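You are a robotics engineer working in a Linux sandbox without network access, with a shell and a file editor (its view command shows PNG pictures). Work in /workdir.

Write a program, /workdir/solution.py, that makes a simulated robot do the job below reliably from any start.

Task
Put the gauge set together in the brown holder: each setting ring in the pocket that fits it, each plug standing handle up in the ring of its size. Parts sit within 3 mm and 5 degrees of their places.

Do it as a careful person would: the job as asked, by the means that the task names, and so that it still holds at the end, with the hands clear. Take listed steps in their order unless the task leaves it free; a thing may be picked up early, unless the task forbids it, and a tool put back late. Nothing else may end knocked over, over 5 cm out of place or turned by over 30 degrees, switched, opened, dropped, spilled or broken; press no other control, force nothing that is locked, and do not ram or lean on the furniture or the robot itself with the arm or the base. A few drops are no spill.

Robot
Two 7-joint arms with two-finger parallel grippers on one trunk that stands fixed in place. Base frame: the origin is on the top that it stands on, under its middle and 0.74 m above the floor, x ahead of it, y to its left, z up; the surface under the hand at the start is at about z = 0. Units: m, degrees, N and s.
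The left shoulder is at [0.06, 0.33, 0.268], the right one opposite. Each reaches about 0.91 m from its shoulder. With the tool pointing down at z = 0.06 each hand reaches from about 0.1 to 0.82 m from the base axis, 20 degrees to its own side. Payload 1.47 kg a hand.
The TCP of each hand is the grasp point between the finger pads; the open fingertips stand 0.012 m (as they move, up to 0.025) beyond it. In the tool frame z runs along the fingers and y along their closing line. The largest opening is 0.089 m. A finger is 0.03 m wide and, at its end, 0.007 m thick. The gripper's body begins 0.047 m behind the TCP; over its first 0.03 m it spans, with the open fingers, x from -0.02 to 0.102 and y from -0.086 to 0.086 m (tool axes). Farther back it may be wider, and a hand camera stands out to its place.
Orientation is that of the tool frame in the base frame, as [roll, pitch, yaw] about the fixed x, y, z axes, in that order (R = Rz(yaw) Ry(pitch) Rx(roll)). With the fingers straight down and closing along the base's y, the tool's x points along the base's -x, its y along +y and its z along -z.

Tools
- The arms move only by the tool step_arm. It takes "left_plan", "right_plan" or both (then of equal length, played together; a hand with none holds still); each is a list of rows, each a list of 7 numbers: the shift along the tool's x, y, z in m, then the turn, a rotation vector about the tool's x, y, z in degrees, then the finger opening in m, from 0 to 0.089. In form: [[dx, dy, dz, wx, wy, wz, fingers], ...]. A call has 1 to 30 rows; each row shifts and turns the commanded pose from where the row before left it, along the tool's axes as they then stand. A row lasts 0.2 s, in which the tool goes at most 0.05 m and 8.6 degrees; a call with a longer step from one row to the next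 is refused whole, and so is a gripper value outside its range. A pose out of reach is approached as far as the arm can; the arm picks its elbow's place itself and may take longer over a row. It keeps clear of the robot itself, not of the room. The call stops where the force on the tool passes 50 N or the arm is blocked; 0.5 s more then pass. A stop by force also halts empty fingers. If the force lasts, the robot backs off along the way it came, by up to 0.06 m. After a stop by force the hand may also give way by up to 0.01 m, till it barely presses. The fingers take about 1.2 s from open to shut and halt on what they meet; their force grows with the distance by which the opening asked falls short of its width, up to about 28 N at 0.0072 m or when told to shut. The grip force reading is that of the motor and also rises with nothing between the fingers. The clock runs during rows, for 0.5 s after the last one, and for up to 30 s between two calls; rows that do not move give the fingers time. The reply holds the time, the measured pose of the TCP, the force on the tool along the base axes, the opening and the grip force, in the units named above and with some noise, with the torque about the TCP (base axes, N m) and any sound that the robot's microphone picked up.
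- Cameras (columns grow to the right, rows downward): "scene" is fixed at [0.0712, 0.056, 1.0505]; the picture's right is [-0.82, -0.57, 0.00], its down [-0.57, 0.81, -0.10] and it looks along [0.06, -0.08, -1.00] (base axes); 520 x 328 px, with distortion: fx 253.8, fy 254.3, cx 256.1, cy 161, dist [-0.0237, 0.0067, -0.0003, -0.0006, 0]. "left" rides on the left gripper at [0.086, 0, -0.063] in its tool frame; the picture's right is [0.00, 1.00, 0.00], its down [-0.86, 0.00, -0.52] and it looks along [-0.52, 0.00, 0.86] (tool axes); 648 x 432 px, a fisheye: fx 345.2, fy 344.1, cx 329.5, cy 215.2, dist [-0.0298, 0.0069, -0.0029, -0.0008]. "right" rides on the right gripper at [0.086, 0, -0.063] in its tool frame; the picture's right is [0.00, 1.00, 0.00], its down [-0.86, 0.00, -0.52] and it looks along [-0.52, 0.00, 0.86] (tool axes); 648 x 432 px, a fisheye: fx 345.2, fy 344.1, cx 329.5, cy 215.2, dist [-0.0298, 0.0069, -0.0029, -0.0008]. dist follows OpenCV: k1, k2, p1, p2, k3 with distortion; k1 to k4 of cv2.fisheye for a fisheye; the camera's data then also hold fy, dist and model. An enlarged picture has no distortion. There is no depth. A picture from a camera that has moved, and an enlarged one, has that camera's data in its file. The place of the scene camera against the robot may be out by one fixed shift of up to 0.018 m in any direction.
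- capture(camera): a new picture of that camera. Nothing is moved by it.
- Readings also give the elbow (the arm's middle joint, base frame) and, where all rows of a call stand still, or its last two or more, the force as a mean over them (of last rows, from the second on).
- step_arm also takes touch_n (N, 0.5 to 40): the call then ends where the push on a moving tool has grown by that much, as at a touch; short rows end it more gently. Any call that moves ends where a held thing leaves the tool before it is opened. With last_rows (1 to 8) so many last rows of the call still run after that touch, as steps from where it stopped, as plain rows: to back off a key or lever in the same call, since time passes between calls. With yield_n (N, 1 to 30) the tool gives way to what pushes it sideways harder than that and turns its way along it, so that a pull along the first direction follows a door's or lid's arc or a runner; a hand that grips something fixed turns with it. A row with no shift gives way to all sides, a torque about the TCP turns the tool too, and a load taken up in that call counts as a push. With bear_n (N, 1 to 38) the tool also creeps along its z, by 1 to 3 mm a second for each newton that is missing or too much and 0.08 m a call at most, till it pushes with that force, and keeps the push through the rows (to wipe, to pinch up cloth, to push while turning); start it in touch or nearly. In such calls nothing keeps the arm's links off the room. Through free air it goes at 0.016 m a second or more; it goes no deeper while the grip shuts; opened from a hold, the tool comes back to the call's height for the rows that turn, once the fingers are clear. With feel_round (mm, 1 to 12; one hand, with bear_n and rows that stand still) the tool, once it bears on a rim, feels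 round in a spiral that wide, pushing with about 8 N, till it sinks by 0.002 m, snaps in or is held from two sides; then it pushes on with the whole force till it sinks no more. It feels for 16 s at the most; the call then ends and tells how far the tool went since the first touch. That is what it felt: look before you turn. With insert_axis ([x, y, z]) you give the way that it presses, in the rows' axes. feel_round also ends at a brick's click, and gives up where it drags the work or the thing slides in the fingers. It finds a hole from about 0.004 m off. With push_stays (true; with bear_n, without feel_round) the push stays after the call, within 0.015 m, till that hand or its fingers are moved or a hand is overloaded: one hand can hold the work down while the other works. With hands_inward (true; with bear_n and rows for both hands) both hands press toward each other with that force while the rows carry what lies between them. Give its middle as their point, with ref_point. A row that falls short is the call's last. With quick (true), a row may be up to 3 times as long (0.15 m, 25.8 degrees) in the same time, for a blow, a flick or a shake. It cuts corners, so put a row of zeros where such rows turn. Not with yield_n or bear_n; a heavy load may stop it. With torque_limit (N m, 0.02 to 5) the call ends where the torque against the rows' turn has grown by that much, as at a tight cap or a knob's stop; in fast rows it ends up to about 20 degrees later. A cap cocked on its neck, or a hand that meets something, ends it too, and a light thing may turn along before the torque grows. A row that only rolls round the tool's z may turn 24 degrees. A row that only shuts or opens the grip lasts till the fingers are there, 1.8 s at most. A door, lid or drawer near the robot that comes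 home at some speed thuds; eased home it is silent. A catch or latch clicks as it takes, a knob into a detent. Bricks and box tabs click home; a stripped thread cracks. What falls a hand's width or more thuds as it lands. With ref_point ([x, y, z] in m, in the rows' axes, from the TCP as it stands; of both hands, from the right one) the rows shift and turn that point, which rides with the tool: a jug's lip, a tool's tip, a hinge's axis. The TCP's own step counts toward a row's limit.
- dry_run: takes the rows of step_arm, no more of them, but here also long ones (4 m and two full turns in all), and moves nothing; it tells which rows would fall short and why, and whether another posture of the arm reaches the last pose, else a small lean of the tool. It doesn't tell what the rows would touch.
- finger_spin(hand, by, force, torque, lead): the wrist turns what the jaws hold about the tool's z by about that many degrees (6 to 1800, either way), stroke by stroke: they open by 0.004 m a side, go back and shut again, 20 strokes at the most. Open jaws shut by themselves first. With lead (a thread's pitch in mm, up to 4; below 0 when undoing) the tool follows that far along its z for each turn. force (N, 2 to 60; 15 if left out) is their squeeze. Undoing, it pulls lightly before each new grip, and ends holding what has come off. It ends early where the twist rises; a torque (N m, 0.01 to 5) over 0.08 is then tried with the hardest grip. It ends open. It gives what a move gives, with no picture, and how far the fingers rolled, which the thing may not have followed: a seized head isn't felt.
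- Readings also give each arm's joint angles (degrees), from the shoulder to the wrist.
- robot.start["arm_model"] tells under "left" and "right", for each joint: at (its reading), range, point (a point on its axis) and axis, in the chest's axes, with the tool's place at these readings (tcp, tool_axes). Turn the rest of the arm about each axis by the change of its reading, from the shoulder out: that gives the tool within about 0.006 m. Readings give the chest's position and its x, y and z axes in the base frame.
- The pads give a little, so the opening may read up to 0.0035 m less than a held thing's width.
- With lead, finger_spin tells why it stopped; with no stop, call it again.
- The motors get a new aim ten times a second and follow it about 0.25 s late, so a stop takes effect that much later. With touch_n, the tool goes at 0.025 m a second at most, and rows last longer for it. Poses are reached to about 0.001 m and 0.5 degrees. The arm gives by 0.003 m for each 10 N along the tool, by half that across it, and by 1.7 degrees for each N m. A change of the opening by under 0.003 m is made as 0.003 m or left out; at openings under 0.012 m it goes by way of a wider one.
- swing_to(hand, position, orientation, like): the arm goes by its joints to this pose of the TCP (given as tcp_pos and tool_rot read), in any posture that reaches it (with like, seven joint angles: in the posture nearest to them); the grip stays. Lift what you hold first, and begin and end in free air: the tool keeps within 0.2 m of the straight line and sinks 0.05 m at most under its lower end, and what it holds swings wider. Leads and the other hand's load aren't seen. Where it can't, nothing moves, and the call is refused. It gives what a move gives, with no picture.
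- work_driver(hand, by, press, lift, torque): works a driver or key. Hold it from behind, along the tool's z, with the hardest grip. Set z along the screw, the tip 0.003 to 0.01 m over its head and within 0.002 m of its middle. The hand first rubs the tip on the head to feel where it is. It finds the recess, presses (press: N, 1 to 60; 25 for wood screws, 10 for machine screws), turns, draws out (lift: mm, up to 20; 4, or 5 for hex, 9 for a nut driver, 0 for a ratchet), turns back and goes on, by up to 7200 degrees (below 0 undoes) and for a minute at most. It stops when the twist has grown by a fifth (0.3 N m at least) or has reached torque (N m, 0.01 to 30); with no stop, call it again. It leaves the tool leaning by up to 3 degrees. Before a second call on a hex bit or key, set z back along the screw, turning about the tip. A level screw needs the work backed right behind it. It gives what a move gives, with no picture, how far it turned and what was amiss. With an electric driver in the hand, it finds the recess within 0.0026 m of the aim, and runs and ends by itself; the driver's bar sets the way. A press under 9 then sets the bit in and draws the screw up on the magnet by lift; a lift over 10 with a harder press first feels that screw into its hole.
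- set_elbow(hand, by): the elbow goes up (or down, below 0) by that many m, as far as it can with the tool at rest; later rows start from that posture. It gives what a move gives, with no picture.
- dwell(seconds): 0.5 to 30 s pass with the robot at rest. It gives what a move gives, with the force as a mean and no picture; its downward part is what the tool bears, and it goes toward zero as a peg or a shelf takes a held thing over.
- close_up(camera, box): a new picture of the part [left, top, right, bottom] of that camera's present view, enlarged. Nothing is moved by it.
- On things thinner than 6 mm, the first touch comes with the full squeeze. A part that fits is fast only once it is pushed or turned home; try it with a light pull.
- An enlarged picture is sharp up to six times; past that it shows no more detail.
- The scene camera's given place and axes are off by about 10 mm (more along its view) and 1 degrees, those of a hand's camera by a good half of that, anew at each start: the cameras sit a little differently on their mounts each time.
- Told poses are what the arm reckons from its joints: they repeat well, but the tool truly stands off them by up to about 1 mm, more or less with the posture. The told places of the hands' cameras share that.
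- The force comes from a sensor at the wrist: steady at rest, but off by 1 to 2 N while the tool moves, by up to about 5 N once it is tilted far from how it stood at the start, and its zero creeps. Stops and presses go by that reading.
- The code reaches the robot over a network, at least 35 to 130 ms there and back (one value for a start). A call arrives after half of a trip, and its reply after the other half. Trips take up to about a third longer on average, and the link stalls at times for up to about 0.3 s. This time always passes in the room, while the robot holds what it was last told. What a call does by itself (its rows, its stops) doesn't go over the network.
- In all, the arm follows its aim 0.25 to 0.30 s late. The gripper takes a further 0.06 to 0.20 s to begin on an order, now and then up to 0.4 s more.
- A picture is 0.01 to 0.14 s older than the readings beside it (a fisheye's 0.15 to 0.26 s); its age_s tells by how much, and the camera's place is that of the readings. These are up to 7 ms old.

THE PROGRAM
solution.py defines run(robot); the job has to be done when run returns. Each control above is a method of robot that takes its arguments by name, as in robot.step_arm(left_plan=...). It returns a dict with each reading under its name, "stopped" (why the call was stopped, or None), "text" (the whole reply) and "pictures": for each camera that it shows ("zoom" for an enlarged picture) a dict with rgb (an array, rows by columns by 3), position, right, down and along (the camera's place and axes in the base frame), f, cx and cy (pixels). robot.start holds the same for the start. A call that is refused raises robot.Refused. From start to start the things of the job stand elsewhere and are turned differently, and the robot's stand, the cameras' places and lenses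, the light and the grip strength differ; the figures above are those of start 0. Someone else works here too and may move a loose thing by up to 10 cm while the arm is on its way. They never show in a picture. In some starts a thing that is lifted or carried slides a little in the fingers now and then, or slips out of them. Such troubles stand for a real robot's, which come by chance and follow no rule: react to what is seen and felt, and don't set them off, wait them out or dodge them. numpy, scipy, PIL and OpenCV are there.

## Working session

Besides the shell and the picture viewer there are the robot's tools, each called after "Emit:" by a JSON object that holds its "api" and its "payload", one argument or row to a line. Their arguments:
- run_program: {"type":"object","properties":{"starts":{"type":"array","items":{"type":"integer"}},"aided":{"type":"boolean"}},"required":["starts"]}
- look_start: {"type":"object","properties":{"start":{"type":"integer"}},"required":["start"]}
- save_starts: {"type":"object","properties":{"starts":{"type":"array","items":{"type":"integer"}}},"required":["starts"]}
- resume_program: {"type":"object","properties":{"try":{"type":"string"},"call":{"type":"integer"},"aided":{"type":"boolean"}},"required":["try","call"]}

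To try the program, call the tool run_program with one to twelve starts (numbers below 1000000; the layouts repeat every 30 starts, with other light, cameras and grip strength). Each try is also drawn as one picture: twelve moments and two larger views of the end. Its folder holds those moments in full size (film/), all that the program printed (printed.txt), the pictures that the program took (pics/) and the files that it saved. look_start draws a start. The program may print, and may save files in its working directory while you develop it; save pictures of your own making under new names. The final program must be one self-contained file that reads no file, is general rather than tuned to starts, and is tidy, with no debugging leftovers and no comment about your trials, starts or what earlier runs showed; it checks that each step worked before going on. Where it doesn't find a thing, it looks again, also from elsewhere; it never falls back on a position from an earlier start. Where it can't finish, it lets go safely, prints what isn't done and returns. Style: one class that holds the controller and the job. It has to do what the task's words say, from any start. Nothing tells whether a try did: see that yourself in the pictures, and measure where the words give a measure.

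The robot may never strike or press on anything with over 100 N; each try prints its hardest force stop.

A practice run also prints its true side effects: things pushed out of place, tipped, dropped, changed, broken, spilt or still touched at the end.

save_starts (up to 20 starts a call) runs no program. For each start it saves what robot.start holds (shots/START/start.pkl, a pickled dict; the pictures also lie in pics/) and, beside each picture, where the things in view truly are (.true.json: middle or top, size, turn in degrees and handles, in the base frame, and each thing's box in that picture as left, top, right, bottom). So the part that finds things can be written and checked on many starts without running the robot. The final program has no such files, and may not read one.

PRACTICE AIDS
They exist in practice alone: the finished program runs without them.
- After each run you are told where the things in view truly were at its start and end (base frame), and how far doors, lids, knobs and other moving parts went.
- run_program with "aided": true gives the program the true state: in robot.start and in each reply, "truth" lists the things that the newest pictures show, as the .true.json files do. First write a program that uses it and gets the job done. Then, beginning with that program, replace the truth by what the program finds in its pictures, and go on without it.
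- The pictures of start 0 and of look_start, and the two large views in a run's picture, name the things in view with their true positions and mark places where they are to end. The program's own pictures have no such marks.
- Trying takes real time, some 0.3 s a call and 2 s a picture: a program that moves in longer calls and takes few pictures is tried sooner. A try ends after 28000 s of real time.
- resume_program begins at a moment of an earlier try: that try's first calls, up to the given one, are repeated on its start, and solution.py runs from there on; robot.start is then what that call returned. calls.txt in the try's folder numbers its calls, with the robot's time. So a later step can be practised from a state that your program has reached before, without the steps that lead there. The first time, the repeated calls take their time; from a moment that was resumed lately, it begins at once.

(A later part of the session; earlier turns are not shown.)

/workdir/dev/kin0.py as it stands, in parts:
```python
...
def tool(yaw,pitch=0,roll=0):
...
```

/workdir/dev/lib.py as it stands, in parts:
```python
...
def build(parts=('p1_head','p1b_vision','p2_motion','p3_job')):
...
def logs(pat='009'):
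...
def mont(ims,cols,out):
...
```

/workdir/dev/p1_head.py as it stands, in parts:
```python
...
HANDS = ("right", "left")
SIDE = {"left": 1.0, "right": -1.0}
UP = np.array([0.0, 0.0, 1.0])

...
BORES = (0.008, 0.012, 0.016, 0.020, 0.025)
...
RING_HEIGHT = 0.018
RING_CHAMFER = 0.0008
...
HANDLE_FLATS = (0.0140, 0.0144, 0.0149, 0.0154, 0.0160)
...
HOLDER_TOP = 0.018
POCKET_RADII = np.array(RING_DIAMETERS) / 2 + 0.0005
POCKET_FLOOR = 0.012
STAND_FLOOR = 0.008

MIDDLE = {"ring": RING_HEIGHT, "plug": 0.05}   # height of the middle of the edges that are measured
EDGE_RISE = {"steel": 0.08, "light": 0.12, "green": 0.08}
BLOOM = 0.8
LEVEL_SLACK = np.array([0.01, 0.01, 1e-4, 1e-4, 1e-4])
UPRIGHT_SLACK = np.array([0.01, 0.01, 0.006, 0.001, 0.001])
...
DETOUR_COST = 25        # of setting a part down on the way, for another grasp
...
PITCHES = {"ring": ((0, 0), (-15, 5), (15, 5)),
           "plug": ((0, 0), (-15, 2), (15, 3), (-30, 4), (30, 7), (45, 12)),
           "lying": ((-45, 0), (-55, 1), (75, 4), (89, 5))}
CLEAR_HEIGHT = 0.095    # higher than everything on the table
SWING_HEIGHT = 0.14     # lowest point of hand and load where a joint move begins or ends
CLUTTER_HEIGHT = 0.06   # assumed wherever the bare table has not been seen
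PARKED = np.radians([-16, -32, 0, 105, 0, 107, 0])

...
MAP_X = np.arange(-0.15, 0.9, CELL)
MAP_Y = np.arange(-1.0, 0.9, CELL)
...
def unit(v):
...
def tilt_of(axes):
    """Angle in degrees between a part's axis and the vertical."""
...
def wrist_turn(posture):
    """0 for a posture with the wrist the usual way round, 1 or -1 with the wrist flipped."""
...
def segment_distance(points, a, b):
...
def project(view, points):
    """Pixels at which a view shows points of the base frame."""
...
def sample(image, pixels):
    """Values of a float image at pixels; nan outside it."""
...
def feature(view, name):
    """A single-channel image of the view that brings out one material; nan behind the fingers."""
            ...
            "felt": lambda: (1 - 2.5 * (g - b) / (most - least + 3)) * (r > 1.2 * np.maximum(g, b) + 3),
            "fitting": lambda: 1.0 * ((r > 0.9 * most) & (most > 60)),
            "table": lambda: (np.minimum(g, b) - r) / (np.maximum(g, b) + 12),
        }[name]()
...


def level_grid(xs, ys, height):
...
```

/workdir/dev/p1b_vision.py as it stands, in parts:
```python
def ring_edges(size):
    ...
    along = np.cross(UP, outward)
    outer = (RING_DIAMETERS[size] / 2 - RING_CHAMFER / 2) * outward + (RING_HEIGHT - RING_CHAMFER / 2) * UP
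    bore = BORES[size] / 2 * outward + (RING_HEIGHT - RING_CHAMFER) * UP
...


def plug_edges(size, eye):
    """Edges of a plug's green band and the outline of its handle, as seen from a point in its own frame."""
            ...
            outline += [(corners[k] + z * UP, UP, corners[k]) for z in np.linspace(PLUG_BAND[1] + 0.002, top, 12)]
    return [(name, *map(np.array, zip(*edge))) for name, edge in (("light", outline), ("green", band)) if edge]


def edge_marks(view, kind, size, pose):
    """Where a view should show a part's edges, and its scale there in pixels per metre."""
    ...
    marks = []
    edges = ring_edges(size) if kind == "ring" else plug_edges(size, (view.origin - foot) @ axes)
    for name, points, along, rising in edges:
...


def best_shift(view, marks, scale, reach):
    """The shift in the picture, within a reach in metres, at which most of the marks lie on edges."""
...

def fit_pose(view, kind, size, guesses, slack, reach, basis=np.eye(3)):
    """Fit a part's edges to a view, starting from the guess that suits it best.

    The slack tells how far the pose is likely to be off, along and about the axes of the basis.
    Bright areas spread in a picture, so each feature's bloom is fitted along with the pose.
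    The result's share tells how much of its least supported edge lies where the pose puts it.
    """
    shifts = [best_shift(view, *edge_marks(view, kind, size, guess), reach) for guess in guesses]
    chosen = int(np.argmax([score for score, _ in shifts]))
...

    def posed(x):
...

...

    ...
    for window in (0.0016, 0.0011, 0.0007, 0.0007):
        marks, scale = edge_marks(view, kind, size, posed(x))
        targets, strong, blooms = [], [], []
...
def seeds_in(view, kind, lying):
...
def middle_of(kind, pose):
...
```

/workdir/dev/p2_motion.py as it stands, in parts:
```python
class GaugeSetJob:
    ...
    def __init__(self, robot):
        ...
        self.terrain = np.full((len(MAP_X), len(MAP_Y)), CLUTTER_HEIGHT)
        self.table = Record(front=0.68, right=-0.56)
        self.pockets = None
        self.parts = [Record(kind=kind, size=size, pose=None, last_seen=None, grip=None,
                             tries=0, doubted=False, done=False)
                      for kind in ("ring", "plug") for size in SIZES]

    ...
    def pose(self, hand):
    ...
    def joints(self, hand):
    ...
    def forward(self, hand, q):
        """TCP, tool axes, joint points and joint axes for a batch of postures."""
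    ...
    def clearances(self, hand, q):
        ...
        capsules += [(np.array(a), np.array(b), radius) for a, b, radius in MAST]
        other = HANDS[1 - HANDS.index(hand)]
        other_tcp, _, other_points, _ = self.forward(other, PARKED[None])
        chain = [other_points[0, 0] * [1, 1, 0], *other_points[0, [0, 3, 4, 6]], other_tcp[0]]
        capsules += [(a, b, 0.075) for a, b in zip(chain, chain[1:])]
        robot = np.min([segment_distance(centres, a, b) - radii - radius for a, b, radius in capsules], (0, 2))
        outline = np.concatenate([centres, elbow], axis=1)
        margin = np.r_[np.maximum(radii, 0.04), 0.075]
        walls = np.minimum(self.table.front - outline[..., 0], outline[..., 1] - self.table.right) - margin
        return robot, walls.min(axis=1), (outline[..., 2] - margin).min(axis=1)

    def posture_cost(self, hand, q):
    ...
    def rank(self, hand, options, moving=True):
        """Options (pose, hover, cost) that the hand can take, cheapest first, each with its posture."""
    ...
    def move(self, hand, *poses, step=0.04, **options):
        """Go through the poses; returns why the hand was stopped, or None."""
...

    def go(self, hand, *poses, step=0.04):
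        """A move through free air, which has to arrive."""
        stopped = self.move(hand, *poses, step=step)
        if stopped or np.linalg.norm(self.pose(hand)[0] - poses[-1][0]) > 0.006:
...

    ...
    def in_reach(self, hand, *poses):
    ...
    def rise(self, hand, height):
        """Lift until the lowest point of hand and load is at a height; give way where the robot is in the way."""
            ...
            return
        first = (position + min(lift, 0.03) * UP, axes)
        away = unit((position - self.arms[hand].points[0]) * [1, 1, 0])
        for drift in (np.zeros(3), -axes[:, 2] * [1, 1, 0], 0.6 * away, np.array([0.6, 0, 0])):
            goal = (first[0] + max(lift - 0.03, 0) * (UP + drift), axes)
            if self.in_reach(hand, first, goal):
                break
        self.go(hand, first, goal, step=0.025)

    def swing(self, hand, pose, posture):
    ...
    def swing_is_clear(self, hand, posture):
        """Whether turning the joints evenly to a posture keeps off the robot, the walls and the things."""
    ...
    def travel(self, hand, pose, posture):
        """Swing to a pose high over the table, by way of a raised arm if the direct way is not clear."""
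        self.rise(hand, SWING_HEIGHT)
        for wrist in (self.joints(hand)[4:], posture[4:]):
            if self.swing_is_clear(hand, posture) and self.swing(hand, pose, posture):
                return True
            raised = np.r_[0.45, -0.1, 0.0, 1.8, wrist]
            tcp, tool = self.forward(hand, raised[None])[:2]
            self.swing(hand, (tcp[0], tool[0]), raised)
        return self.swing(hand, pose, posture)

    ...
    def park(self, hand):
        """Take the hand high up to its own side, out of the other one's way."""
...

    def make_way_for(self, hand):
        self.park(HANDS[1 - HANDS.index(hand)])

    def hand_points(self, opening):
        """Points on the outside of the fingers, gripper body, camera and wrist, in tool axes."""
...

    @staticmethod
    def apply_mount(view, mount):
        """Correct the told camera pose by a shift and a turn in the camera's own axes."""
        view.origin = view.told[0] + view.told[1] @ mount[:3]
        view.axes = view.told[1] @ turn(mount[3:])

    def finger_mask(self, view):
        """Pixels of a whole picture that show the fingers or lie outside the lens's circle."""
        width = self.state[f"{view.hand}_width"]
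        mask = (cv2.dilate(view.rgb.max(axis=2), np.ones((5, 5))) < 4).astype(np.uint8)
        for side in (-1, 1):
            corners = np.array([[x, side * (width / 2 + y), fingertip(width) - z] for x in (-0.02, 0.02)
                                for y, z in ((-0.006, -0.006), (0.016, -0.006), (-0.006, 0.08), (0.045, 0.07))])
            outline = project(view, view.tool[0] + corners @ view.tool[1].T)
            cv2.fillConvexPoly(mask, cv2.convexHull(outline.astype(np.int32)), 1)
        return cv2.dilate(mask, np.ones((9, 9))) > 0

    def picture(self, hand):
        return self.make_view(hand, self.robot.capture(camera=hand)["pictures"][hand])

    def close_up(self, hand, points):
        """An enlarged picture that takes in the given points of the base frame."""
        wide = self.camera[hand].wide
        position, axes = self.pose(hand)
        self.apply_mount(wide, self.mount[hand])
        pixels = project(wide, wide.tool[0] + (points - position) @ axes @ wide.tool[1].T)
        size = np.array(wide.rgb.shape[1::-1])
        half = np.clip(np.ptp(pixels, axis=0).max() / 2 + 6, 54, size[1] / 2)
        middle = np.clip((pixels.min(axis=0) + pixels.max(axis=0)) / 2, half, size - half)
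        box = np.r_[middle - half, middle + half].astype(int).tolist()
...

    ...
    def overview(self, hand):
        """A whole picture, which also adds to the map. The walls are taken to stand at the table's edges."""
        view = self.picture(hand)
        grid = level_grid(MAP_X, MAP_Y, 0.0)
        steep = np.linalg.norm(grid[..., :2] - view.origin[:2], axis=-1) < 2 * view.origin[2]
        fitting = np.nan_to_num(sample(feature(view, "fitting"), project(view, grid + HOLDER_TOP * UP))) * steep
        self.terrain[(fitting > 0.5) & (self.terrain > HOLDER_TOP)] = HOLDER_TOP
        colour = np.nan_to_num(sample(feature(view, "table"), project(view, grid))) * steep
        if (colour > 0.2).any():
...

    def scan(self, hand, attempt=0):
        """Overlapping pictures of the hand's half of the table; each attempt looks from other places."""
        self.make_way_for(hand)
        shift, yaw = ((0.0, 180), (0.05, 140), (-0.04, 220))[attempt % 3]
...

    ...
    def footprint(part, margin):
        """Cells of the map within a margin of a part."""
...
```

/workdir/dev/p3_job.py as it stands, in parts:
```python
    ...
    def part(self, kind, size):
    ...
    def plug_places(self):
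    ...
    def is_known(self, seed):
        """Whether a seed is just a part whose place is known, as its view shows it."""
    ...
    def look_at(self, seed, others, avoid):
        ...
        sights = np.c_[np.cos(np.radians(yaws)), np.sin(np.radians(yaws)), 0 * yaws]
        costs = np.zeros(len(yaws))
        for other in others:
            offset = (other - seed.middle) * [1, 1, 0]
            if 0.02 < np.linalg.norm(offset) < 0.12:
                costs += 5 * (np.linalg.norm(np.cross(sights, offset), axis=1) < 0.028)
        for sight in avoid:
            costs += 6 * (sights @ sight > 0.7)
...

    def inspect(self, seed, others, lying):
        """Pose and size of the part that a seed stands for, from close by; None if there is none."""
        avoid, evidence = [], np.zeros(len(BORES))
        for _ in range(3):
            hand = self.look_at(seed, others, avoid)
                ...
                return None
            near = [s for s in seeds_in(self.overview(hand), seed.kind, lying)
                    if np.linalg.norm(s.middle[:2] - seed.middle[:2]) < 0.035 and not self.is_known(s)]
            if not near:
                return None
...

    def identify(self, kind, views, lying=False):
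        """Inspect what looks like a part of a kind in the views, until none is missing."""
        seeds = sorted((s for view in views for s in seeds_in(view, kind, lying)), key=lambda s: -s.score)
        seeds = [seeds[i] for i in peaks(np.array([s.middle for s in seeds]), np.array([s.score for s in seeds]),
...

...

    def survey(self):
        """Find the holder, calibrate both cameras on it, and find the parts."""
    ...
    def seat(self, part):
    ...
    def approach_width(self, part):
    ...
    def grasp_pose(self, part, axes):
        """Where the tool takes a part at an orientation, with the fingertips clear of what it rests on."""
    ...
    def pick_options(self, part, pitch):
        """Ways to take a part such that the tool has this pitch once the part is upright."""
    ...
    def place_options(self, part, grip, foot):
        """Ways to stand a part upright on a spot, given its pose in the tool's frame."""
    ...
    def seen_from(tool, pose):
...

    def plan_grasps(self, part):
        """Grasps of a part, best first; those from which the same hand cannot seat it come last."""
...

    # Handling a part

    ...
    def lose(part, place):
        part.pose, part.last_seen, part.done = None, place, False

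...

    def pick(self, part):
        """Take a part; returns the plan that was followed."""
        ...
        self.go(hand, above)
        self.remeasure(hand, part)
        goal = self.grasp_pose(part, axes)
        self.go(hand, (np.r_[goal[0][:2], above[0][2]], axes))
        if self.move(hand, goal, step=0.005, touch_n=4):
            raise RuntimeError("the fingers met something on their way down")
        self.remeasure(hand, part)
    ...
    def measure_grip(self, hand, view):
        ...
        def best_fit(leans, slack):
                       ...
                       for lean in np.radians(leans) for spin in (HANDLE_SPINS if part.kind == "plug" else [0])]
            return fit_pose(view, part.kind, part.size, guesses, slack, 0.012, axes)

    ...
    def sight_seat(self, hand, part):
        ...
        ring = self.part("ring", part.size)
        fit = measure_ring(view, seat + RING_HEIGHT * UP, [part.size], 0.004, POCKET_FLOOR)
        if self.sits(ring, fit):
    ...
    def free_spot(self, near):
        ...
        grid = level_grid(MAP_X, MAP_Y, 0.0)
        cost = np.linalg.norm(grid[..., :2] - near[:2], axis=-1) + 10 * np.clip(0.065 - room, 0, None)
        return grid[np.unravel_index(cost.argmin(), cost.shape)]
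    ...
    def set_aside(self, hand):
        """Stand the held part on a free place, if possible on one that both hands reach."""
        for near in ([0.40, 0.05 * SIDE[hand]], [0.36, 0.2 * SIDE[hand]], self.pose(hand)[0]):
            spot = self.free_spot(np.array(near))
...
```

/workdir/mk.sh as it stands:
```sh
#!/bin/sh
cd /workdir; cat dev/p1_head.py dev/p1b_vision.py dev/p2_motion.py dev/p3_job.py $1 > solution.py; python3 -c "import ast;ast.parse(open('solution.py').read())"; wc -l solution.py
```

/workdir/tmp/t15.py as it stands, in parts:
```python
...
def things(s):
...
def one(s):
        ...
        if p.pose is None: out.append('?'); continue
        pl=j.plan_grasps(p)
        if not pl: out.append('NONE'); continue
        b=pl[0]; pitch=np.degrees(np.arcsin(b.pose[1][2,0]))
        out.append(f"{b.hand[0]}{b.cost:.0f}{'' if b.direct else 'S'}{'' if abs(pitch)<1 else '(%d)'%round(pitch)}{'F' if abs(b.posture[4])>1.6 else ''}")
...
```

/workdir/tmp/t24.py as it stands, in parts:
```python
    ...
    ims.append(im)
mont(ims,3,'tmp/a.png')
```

```bash
cd /workdir; python3 - <<'E'
import re
def sub(path,old,new,cnt=1):
    s=open(path).read()
    assert s.count(old)>=1,(path,old)
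    assert cnt!=1 or s.count(old)==1,(path,old,s.count(old))
    open(path,'w').write(s.replace(old,new))
h='dev/p1_head.py'; v='dev/p1b_vision.py'; m='dev/p2_motion.py'; j='dev/p3_job.py'
sub(h,"STAND_FLOOR = 0.008\n","STAND_FLOOR = 0.008\nSTAND_TOP = 0.024\n")
sub(h,"BLOOM = 0.8\n","BLOOM = 0.8             # pixels by which bright areas spread in a picture\nPAD_GIVE = 0.0006       # how much of a held handle's width the finger pads hide\n")
sub(h,"[-16, -32, 0, 105, 0, 107, 0]","[0, -32, 0, 105, 0, 107, 0]")
sub(h,'''            "fitting": lambda: 1.0 * ((r > 0.9 * most) & (most > 60)),\n''','')
# vision
sub(v,"(RING_HEIGHT - RING_CHAMFER / 2) * UP","RING_HEIGHT * UP")
sub(v,"def plug_edges(size, eye):","def plug_edges(size, eye, held):")
sub(v,'''    return [(name, *map(np.array, zip(*edge))) for name, edge in (("light", outline), ("green", band)) if edge]''',
'''    narrow = 1 - held * PAD_GIVE / HANDLE_FLATS[size]
    outline = [(point * [narrow, narrow, 1], along, rising) for point, along, rising in outline]
    return [(name, *map(np.array, zip(*edge))) for name, edge in (("light", outline), ("green", band)) if edge]''')
sub(v,"def edge_marks(view, kind, size, pose):","def edge_marks(view, kind, size, pose, held=False):")
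sub(v,"plug_edges(size, (view.origin - foot) @ axes)","plug_edges(size, (view.origin - foot) @ axes, held)")
sub(v,"slack, reach, basis=np.eye(3)):","slack, reach, held=False):")
sub(v,"along and about the axes of the basis.\n    Bright areas spread in a picture, so each feature's bloom is fitted along with the pose.",
 "along and about the base's axes, or\n    the tool's if the part is held. Each feature's bloom is fitted along with the pose.")
sub(v,"    shifts = [best_shift(view, *edge_marks(view, kind, size, guess), reach) for guess in guesses]",
 "    basis = view.tool[1] if held else np.eye(3)\n    shifts = [best_shift(view, *edge_marks(view, kind, size, guess, held), reach) for guess in guesses]")
sub(v,"edge_marks(view, kind, size, posed(x))","edge_marks(view, kind, size, posed(x), held)")
sub(j,"guesses, slack, 0.012, axes)","guesses, slack, 0.012, held=True)")
# motion
sub(m,"self.table = Record(front=0.68, right=-0.56)","self.table = Record(front=0.66, right=-0.56, left=0.5)")
sub(m,"tries=0, doubted=False, done=False)","tries=0, plans=[], doubted=False, done=False)")
sub(m,'''        other = HANDS[1 - HANDS.index(hand)]
        other_tcp, _, other_points, _ = self.forward(other, PARKED[None])
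        chain = [other_points[0, 0] * [1, 1, 0], *other_points[0, [0, 3, 4, 6]], other_tcp[0]]
        capsules += [(a, b, 0.075) for a, b in zip(chain, chain[1:])]
''','''        capsules += self.parked_capsules(OTHER[hand])
''')
sub(m,'''        walls = np.minimum(self.table.front - outline[..., 0], outline[..., 1] - self.table.right) - margin
        return robot, walls.min(axis=1), (outline[..., 2] - margin).min(axis=1)
''','''        return robot, (self.wall_gap(outline) - margin).min(axis=1), (outline[..., 2] - margin).min(axis=1)

    def parked_capsules(self, hand):
        """Capsules (end, end, radius) that stand for an arm in its parking posture."""
        tcp, _, points, _ = self.forward(hand, PARKED[None])
        shoulder, upper, elbow, wrist = points[0, [0, 2, 3, 4]]
        inward = np.array([0, -SIDE[hand], 0])
        return [(shoulder * [1, 1, 0], shoulder, 0.075), (shoulder - 0.04 * inward, shoulder + 0.09 * inward, 0.065),
                (shoulder + 0.09 * inward, upper, 0.055), (elbow, wrist, 0.075), (wrist, tcp[0], 0.075)]

    def wall_gap(self, points):
        """Distance of points from the walls, and from the far left corner with its notice board."""
        x, y, table = points[..., 0], points[..., 1], self.table
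        return np.min([table.front - x, y - table.right, np.maximum(table.left - y, table.front - 0.29 - x)], axis=0)
''')
sub(h,'SIDE = {"left": 1.0, "right": -1.0}\n','OTHER = {"left": "right", "right": "left"}\nSIDE = {"left": 1.0, "right": -1.0}\n')
sub(m,'''    def make_way_for(self, hand):
        self.park(HANDS[1 - HANDS.index(hand)])

''','')
for p in (m,j): sub(p,"self.make_way_for(hand)","self.park(OTHER[hand])",0)
sub(m,'''        first = (position + min(lift, 0.03) * UP, axes)
        away = unit((position - self.arms[hand].points[0]) * [1, 1, 0])
        for drift in (np.zeros(3), -axes[:, 2] * [1, 1, 0], 0.6 * away, np.array([0.6, 0, 0])):
            goal = (first[0] + max(lift - 0.03, 0) * (UP + drift), axes)
            if self.in_reach(hand, first, goal):
                break
        self.go(hand, first, goal, step=0.025)
''','''        away = [unit((position - self.arms[side].points[0]) * [1, 1, 0]) for side in HANDS]
        drifts = (np.zeros(3), -axes[:, 2] * [1, 1, 0], *away, np.array([1.0, 0, 0]))
        for straight, slope in ((min(lift, 0.03), 0.6), (0.0, 1.2)):
            for drift in drifts:
                path = [(position + straight * UP, axes), (position + lift * UP + (lift - straight) * slope * drift, axes)]
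                if self.in_reach(hand, *path):
                    return self.go(hand, *path, step=0.025)
        raise RuntimeError(f"the {hand} hand found no way up")
''')
sub(m,'''        self.rise(hand, SWING_HEIGHT)
        for wrist in (self.joints(hand)[4:], posture[4:]):
            if self.swing_is_clear(hand, posture) and self.swing(hand, pose, posture):
                return True
            raised = np.r_[0.45, -0.1, 0.0, 1.8, wrist]
            tcp, tool''','''        self.rise(hand, SWING_HEIGHT)
        flips = wrist_turn(posture) != wrist_turn(self.joints(hand))
        for roll, bend, spin in (self.joints(hand)[4:], posture[4:]):
            if self.swing_is_clear(hand, posture) and self.swing(hand, pose, posture):
                return True
            raised = np.array([0.45, -0.4, 0, 2.35, roll, np.clip(bend, -0.35, 0.35), spin] if flips else
                              [0.45, -0.1, 0, 1.8, roll, bend, spin])
            tcp, tool''')
sub(m,'''"""Swing to a pose high over the table, by way of a raised arm if the direct way is not clear."""''',
'''"""Swing to a pose high over the table, by way of a raised arm if the direct way is not clear.

        A wrist that has to flip is nearly straightened on the way.
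        """''')
sub(m,'''        fitting = np.nan_to_num(sample(feature(view, "fitting"), project(view, grid + HOLDER_TOP * UP))) * steep
        self.terrain[(fitting > 0.5) & (self.terrain > HOLDER_TOP)] = HOLDER_TOP
''','')
sub(m,'''        grid = level_grid(MAP_X, MAP_Y, 0.0)
        heights = self.terrain.copy()
        ends = np.c_[self.pockets[[0, -1]], [0, 0]]
        heights[segment_distance(grid, *ends) < POCKET_RADII[-1] + 0.008] = HOLDER_TOP
''','''        off_holder = segment_distance(level_grid(MAP_X, MAP_Y, 0.0), *np.c_[self.pockets[[0, -1]], [0, 0]])
        heights = np.where(off_holder < 0.065, np.minimum(self.terrain, HOLDER_TOP), self.terrain)
        heights = ndimage.maximum_filter(ndimage.minimum_filter(heights, 3), 7)
        heights[off_holder < POCKET_RADII[-1] + 0.008] = HOLDER_TOP
''')
# job
sub(j,'''        costs = np.zeros(len(yaws))
        for other in others:
            offset = (other - seed.middle) * [1, 1, 0]
            if 0.02 < np.linalg.norm(offset) < 0.12:
                costs += 5 * (np.linalg.norm(np.cross(sights, offset), axis=1) < 0.028)
''','''        costs = np.zeros(len(yaws))
        for other in others:
            offset = (other - seed.middle) * [1, 1, 0]
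            if 0.025 < np.linalg.norm(offset) < 0.12:
                costs[np.linalg.norm(np.cross(sights, offset), axis=1) < 0.028] = 5
''')
sub(j,'''    def inspect(self, seed, others, lying):
        """Pose and size of the part that a seed stands for, from close by; None if there is none."""
        avoid, evidence = [], np.zeros(len(BORES))
''','''    def inspect(self, seed, seeds, lying):
        """Pose and size of the part that a seed stands for, or None; adds what else is seen to the seeds."""
        others = self.plug_places() + [s.middle for s in seeds if s.kind == "plug" and s.score > 1.1]
        avoid, evidence = [], np.zeros(len(BORES))
''')
sub(j,'''            near = [s for s in seeds_in(self.overview(hand), seed.kind, lying)
                    if np.linalg.norm(s.middle[:2] - seed.middle[:2]) < 0.035 and not self.is_known(s)]
''','''            fresh = [s for s in seeds_in(self.overview(hand), seed.kind, lying) if not self.is_known(s)]
            seeds += fresh
            near = [s for s in fresh if np.linalg.norm(s.middle[:2] - seed.middle[:2]) < 0.035]
''')
s=open(j).read()
a=s.index("        seeds = sorted((s for view in views for s in seeds_in"); b=s.index("    def survey(self):")
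s=s[:a]+'''        seeds, spent = [seed for view in views for seed in seeds_in(view, kind, lying)], []
        for _ in range(14):
            seeds = sorted((s for s in seeds if s.score > 0.8 and self.wall_gap(s.middle) > 0 and not self.is_known(s)
                            and all(np.linalg.norm(s.middle[:2] - place[:2]) > 0.022 for place in spent)),
                           key=lambda s: s.score)
            if not seeds or all(part.pose is not None for part in self.parts if part.kind == kind):
                return
            seed = seeds.pop()
            fit = self.inspect(seed, seeds, lying)
            spent.append(middle_of(kind, fit.pose) if fit else seed.middle)
            if fit and not self.part(kind, fit.size).done:
                self.note_pose(self.part(kind, fit.size), fit.pose)

    def note_pose(self, part, pose):
        """Keep a part's pose, and take it out of the map of other things. A raised plug is in its stand."""
        part.pose = pose
        in_stand = part.kind == "plug" and pose[0][2] > STAND_FLOOR / 2 and tilt_of(pose[1]) < 45
        inside = self.footprint(part, 0.05 if in_stand else 0.008)
        self.terrain[inside] = np.minimum(self.terrain[inside], STAND_TOP * in_stand)

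'''+s[b:]
a=s.index("    def plan_grasps(self, part):"); b=s.index("    # Handling a part")
s=s[:a]+'''    @staticmethod
    def distrust(part, plan):
        """Extra cost of a grasp that is like those already tried on a part."""
        return sum(7 * (old.hand == plan.hand and wrist_turn(old.posture) == wrist_turn(plan.posture))
                   + 8 * (abs(old.pose[1][:, 1] @ plan.pose[1][:, 1]) > 0.9) for old in part.plans)

    def plan_grasp(self, part):
        """The best grasp of a part, or None; it is direct if the same hand can go on to seat the part."""
        best = None
        for pitch, extra in PITCHES["lying" if tilt_of(part.pose[1]) > 45 else part.kind]:
            if best and best.cost < extra + 3:
                break
            options = self.pick_options(part, pitch)
            for hand in HANDS:
                picks = self.rank(hand, options)
                if not picks:
                    continue
                grip = self.seen_from(picks[0].pose, part.pose)
                places = self.rank(hand, self.place_options(part, grip, self.seat(part)), moving=False)
                for pick in picks:
                    onward = [place.cost + 0.3 * np.linalg.norm(place.posture - pick.posture) for place in places
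                              if wrist_turn(place.posture) == wrist_turn(pick.posture)]
                    pick.direct = min(onward, default=np.inf) < DETOUR_COST
                    pick.cost += extra + min(onward + [DETOUR_COST]) + self.distrust(part, pick)
                    if best is None or pick.cost < best.cost:
                        best = pick
        return best

'''+s[b:]
a=s.index("    def pick(self, part):"); b=s.index("        self.remeasure(hand, part)\n        goal = self.grasp_pose(part, axes)\n        self.go(hand, (np.r_")
s=s[:a]+'''    def reach_for(self, part):
        """Bring an open hand over a part; returns the plan that is followed."""
        for _ in range(6):
            plan = self.plan_grasp(part)
            if plan is None:
                break
            part.plans.append(plan)
            hand = plan.hand
            self.park(OTHER[hand])
            above = self.lifted(hand, plan.pose, CLEAR_HEIGHT)
            if self.travel(hand, (plan.hover, plan.pose[1]), plan.posture) and self.in_reach(hand, above, plan.pose):
                self.opening[hand] = self.approach_width(part)
                self.go(hand, above)
                return plan
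        raise RuntimeError("no hand can reach it")

    def pick(self, part):
        """Take a part; returns the plan that was followed."""
        plan = self.reach_for(part)
        hand, axes = plan.hand, plan.pose[1]
'''+s[b:]
open(j,'w').write(s)
sub(j,"        self.go(hand, (np.r_[goal[0][:2], above[0][2]], axes))\n        if self.move(hand, goal, step=0.005, touch_n=4):\n            raise RuntimeError(\"the fingers met something on their way down\")",
 "        self.go(hand, self.lifted(hand, goal, CLEAR_HEIGHT))\n        self.go(hand, goal, step=0.005, touch_n=4)")
sub(m,'''    def go(self, hand, *poses, step=0.04):
        """A move through free air, which has to arrive."""
        stopped = self.move(hand, *poses, step=step)''','''    def go(self, hand, *poses, **options):
        """A move through free air, which has to arrive."""
        stopped = self.move(hand, *poses, **options)''')
sub(j,"part.pose, part.last_seen, part.done = None, place, False","part.pose, part.last_seen, part.plans, part.done = None, place, [], False")
sub(j,"cost = np.linalg.norm(grid[..., :2] - near[:2], axis=-1) + 10 * np.clip(0.065 - room, 0, None)","cost = np.linalg.norm(grid[..., :2] - near[:2], axis=-1) + 10 * np.clip(0.07 - room, 0, None)")
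sub(j,"([0.40, 0.05 * SIDE[hand]],","([0.38, 0.03 * SIDE[hand]],")
E
sed -i 's/pl=j.plan_grasps(p)/pl=j.plan_grasp(p)/; s/b=pl\[0\];/b=pl;/' tmp/t15.py; ./mk.sh dev/trace.py; time python3 tmp/t15.py
```

```text
1509 solution.py
 0 r0        r0        r0        l2        l1        r1        r1        r1        r1        r5F       6s
 1 l0        r1        r1        l1        r2        r1        r1        r1        r1        r1        6s
 2 r0        r0        r1        r1        r6(-15)   r1        r1        r0        r0        r1        7s
 3 l6F       r1        l0        l0        l5        r1        r1        r1        r3        l3(-15)   7s
 4 r0        l1        l0        l7F       l1        r1        r1        r1        r1        r5F       7s
 5 l0        l5F       l1        l1        r5F       r1        r1        r2        r3(-15)   r3(-15)   8s
 6 l0        r0        l1        l1        r3        r1        r1        r1        l4        r2        6s
 7 l0        l0        r0        l1        r2        r1        r1        r1        r1        r2        6s
 8 l0        r0        r1        l1        r4        r1        r1        r4        r1        r1        6s
 9 r0        r0        r1        l1        l1        r1        r1        r1        r1        r5F       7s
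10 r0        l1        l1        l2        l5        r5F       r1        r5(-15)   l2        r4(-15)   8s
11 l1        r1        l1        l0        l4        r1        r1        r2        r3        r5F       6s
12 l1        l1        r0        r1        r3        r1        r1        r1        r1        r2        7s
13 l0        r0        l1        r6(-15)   r2        r1        r1        r1        r1        r2        7s
14 l1        l1        l5F       r2        r1        r1        r1        r1        r1        r0        6s
15 l1        l1        l13(-15)F l1        l1        r2        r2        l1        l0        r0        8s
16 l5F       r1        r0        l1        r2        r1        r1        r1        r1        r1        7s
17 l0        r0        l1        l1        r2        r0        r1        r1        r1        r3        7s
18 l0        l1        l1        l1        r2        r1        r1        r1        r1        r1        7s
19 l1        r2        r0        l1        l1        r2        r1        r1        r0        r0        7s
20 r0        r0        r0        l2        l1        r1        r1        r1        r1        r2        7s
21 r1        r1        r3        r4        r2        r1        r1        r1        r2        r1        7s
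22 r1        r1        r1        r2        r2        r1        r1        r1        r2        r4        7s
23 l0        l0        r1        r0        r1        r1        r1        r0        l3        r1        7s
24 r5F       r1        l1        l1        r2        r1        r1        r0        r1        r2        7s
25 l2        r0        r0        l0        l6(-15)   r3        r1        r3        r0        r1        8s
26 r0        l1        r1        l5F       l7F       r1        r2        r0        r1        r4(-15)   8s
27 l0        r0        r1        l1        l1        r1        r1        r1        r1        r12(-30)  9s
28 r1        l0        r0        l1        r2        r0        r1        r1        r1        r2        7s
29 r0        r1        r1        r6(-15)   r2        r1        r1        r1        r2        r1        8s
real	1m49.787s
user	3m30.638s
sys	0m1.719s
```

Emit:
{"api": "run_program", "payload": {
  "starts": [2,26,15,25],
  "aided": true
}}

```text
start 2: the program ran to its end; ended at 582 s after 464 calls; force stops 0; side effects: none; picture: runs/014_start2/film.png
truly, at the start (base frame, m): setting ring middle [0.34, 0.203, 0.009], turned -4.0 degrees; setting plug middle [0.45, -0.38, 0.043], turned -54.0 degrees; setting ring middle [0.484, -0.054, 0.009], turned 94.0 degrees; setting plug middle [0.509, -0.461, 0.043], turned -54.0 degrees; setting ring middle [0.437, 0.066, 0.009], turned 25.0 degrees; setting plug middle [0.423, -0.342, 0.043], turned -54.0 degrees; setting ring middle [0.257, 0.176, 0.009], turned -86.0 degrees; setting plug middle [0.408, -0.124, 0.035], turned 25.0 degrees; setting ring middle [0.16, 0.222, 0.009], turned 44.0 degrees; setting plug middle [0.291, -0.584, 0.035], turned 149.0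 degrees; inner link middle [0.46, 0.46, 0.015], turned -88.0 degrees; inner link middle [0.39, 0.4, 0.015], turned -94.0 degrees; inner link middle [0.39, 0.52, 0.015], turned -87.0 degrees; outer plate middle [0.315, 0.399, 0.022], turned -90.0 degrees; outer plate middle [0.315, 0.511, 0.022], turned -90.0 degrees; plate rest middle [0.285, 0.455, 0.01], turned -90.0 degrees
truly, at the end (base frame, m): setting ring middle [0.275, 0.014, 0.021], turned -35.0 degrees; setting plug middle [0.275, 0.014, 0.047], turned 15.0 degrees; setting ring middle [0.275, -0.041, 0.021], turned 98.0 degrees; setting plug middle [0.275, -0.041, 0.047], turned 60.0 degrees; setting ring middle [0.275, -0.102, 0.021], turned -5.0 degrees; setting plug middle [0.275, -0.102, 0.047], turned 0.0 degrees; setting ring middle [0.275, -0.169, 0.021], turned -101.0 degrees; setting plug middle [0.275, -0.169, 0.047], turned 14.0 degrees; setting ring middle [0.275, -0.241, 0.021], turned 138.0 degrees; setting plug middle [0.275, -0.241, 0.047], turned -163.0 degrees
All rings and plugs are in place.

start 26: the program ran to its end; ended at 619 s after 487 calls; force stops 0; side effects: none; picture: runs/014_start26/film.png
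truly, at the start (base frame, m): setting ring middle [0.313, 0.129, 0.009], turned -130.0 degrees; setting plug middle [0.306, -0.253, 0.043], turned -104.0 degrees; setting ring middle [0.379, 0.222, 0.009], turned -14.0 degrees; setting plug middle [0.282, -0.35, 0.043], turned -104.0 degrees; setting ring middle [0.355, -0.039, 0.009], turned 7.0 degrees; setting plug middle [0.317, -0.208, 0.043], turned -104.0 degrees; setting ring middle [0.079, 0.166, 0.009], turned 139.0 degrees; setting plug middle [0.466, -0.217, 0.035], turned 148.0 degrees; setting ring middle [0.196, 0.292, 0.009], turned 16.0 degrees; setting plug middle [0.141, -0.451, 0.035], turned 94.0 degrees; inner link middle [0.36, 0.51, 0.015], turned -88.0 degrees; stock tub middle [0.5, 0.075, 0.03], turned -87.0 degrees; inner link middle [0.29, 0.45, 0.015], turned -94.0 degrees; inner link middle [0.29, 0.57, 0.015], turned -87.0 degrees; outer plate middle [0.215, 0.449, 0.022], turned -90.0 degrees; outer plate middle [0.215, 0.561, 0.022], turned -90.0 degrees
truly, at the end (base frame, m): setting ring middle [0.175, 0.064, 0.021], turned -114.0 degrees; setting plug middle [0.175, 0.065, 0.047], turned -44.0 degrees; setting ring middle [0.175, 0.009, 0.021], turned -57.0 degrees; setting plug middle [0.175, 0.009, 0.047], turned -76.0 degrees; setting ring middle [0.175, -0.052, 0.021], turned -9.0 degrees; setting plug middle [0.175, -0.052, 0.047], turned -45.0 degrees; setting ring middle [0.175, -0.119, 0.021], turned -171.0 degrees; setting plug middle [0.175, -0.119, 0.047], turned -164.0 degrees; setting ring middle [0.175, -0.192, 0.021], turned 169.0 degrees; setting plug middle [0.175, -0.192, 0.047], turned 165.0 degrees
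All rings and plugs are in place.

start 15: the program ran to its end; ended at 657 s after 541 calls; force stops 0; side effects: none; picture: runs/014_start15/film.png
truly, at the start (base frame, m): setting ring middle [0.38, 0.33, 0.009], turned 148.0 degrees; setting plug middle [0.254, -0.259, 0.043], turned -78.0 degrees; setting ring middle [0.3, 0.295, 0.009], turned 92.0 degrees; setting plug middle [0.275, -0.357, 0.043], turned -78.0 degrees; setting ring middle [0.058, 0.213, 0.009], turned 60.0 degrees; setting plug middle [0.244, -0.214, 0.043], turned -78.0 degrees; setting ring middle [0.322, 0.407, 0.009], turned -117.0 degrees; setting plug middle [0.358, -0.075, 0.035], turned 74.0 degrees; setting ring middle [0.34, 0.194, 0.009], turned -81.0 degrees; setting plug middle [0.315, -0.135, 0.035], turned 88.0 degrees; stock tub middle [0.55, 0.175, 0.03], turned -87.0 degrees; inner link middle [0.34, 0.55, 0.015], turned -94.0 degrees; inner link middle [0.41, 0.61, 0.015], turned -88.0 degrees; outer plate middle [0.265, 0.549, 0.022], turned -90.0 degrees; inner link middle [0.34, 0.67, 0.015], turned -87.0 degrees; outer plate middle [0.205, 0.549, 0.022], turned -90.0 degrees
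truly, at the end (base frame, m): setting ring middle [0.225, 0.164, 0.021], turned 117.0 degrees; setting plug middle [0.226, 0.164, 0.047], turned -16.0 degrees; setting ring middle [0.226, 0.109, 0.021], turned 62.0 degrees; setting plug middle [0.226, 0.109, 0.047], turned -60.0 degrees; setting ring middle [0.225, 0.048, 0.021], turned 120.0 degrees; setting plug middle [0.225, 0.048, 0.047], turned -75.0 degrees; setting ring middle [0.225, -0.018, 0.021], turned -180.0 degrees; setting plug middle [0.225, -0.019, 0.047], turned 62.0 degrees; setting ring middle [0.225, -0.092, 0.021], turned -124.0 degrees; setting plug middle [0.225, -0.092, 0.047], turned 75.0 degrees
Trouble with the 25 mm ring: the left hand did not arrive: stopped in row 5 (left hand): the held thing left the tool; the commanded pose is now the measured one.
All rings and plugs are in place.

start 25: the program ran to its end; ended at 545 s after 462 calls; force stops 0; side effects: none; picture: runs/014_start25/film.png
truly, at the start (base frame, m): setting ring middle [0.273, 0.289, 0.009], turned -17.0 degrees; setting plug middle [0.26, -0.348, 0.043], turned -89.0 degrees; setting ring middle [0.362, 0.008, 0.009], turned 98.0 degrees; setting plug middle [0.263, -0.448, 0.043], turned -89.0 degrees; setting ring middle [0.385, -0.169, 0.009], turned 36.0 degrees; setting plug middle [0.259, -0.302, 0.043], turned -89.0 degrees; setting ring middle [0.443, 0.078, 0.009], turned -38.0 degrees; setting plug middle [0.355, -0.331, 0.035], turned -85.0 degrees; setting ring middle [0.067, 0.139, 0.009], turned 72.0 degrees; setting plug middle [0.572, -0.233, 0.035], turned -121.0 degrees; outer plate middle [0.315, 0.449, 0.022], turned -90.0 degrees; inner link middle [0.39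, 0.45, 0.015], turned -94.0 degrees; outer plate middle [0.255, 0.449, 0.022], turned -90.0 degrees; inner link middle [0.46, 0.51, 0.015], turned -88.0 degrees; plate rest middle [0.285, 0.505, 0.01], turned -90.0 degrees; gauge stand middle [0.261, -0.398, 0.012], turned -89.0 degrees
truly, at the end (base frame, m): setting ring middle [0.276, 0.064, 0.021], turned -47.0 degrees; setting plug middle [0.276, 0.064, 0.047], turned 0.0 degrees; setting ring middle [0.275, 0.01, 0.021], turned 24.0 degrees; setting plug middle [0.275, 0.01, 0.047], turned 74.0 degrees; setting ring middle [0.276, -0.052, 0.021], turned 83.0 degrees; setting plug middle [0.276, -0.052, 0.047], turned -45.0 degrees; setting ring middle [0.276, -0.119, 0.021], turned -68.0 degrees; setting plug middle [0.275, -0.119, 0.047], turned -59.0 degrees; setting ring middle [0.276, -0.192, 0.021], turned 45.0 degrees; setting plug middle [0.276, -0.192, 0.047], turned -89.0 degrees
All rings and plugs are in place.
```

```bash
cd /workdir; cat > tmp/t21.py <<'E'
import sys; sys.path.insert(0,'dev')
from lib import *
ns=build(); globals().update(ns)
ims=[]
for pat in sys.argv[1:]:
  for s,l in logs(pat).items():
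    t=l['terrain']; T=l['table']
    im=np.repeat((255-t/0.06*255).astype(np.uint8)[...,None],3,2)
    wide=ndimage.binary_opening(t==0,np.ones((9,9)))
    strip=wide[(MAP_X>T.front-0.2)&(MAP_X<T.front-0.12)].all(axis=0)
    left=MAP_Y[strip].max()
    print(s,round(T.front,3),round(T.right,3),round(left,3),l['pockets'][0].round(3),round(left-l['pockets'][0][1],3))
    im[np.abs(MAP_X-T.front).argmin()]=(255,0,0); im[:,np.abs(MAP_Y-T.right).argmin()]=(255,0,0); im[:,np.abs(MAP_Y-left).argmin()]=(0,200,0); im[np.abs(MAP_X-T.front+0.29).argmin(),-100:]=(0,200,0)
    im=np.ascontiguousarray(im[::-1,::-1]); cv2.putText(im,str(s),(5,15),0,0.5,(255,255,0)); ims.append(im)
mont(ims,3,'tmp/a.png')
E
python3 tmp/t21.py 014 011
```

```text
2 0.775 -0.715 0.575 [0.275 0.014] 0.561
15 0.715 -0.57 0.7 [0.224 0.164] 0.536
25 0.78 -0.69 0.62 [0.274 0.065] 0.555
26 0.665 -0.665 0.6 [0.175 0.065] 0.535
2 0.775 -0.715 0.575 [0.275 0.014] 0.561
4 0.725 -0.715 0.555 [0.225 0.013] 0.542
6 0.765 -0.77 0.5 [ 0.274 -0.035] 0.535
23 0.775 -0.72 0.57 [0.275 0.013] 0.557
26 0.68 -0.665 0.6 [0.175 0.065] 0.535
27 0.715 -0.71 0.55 [0.225 0.013] 0.537
```

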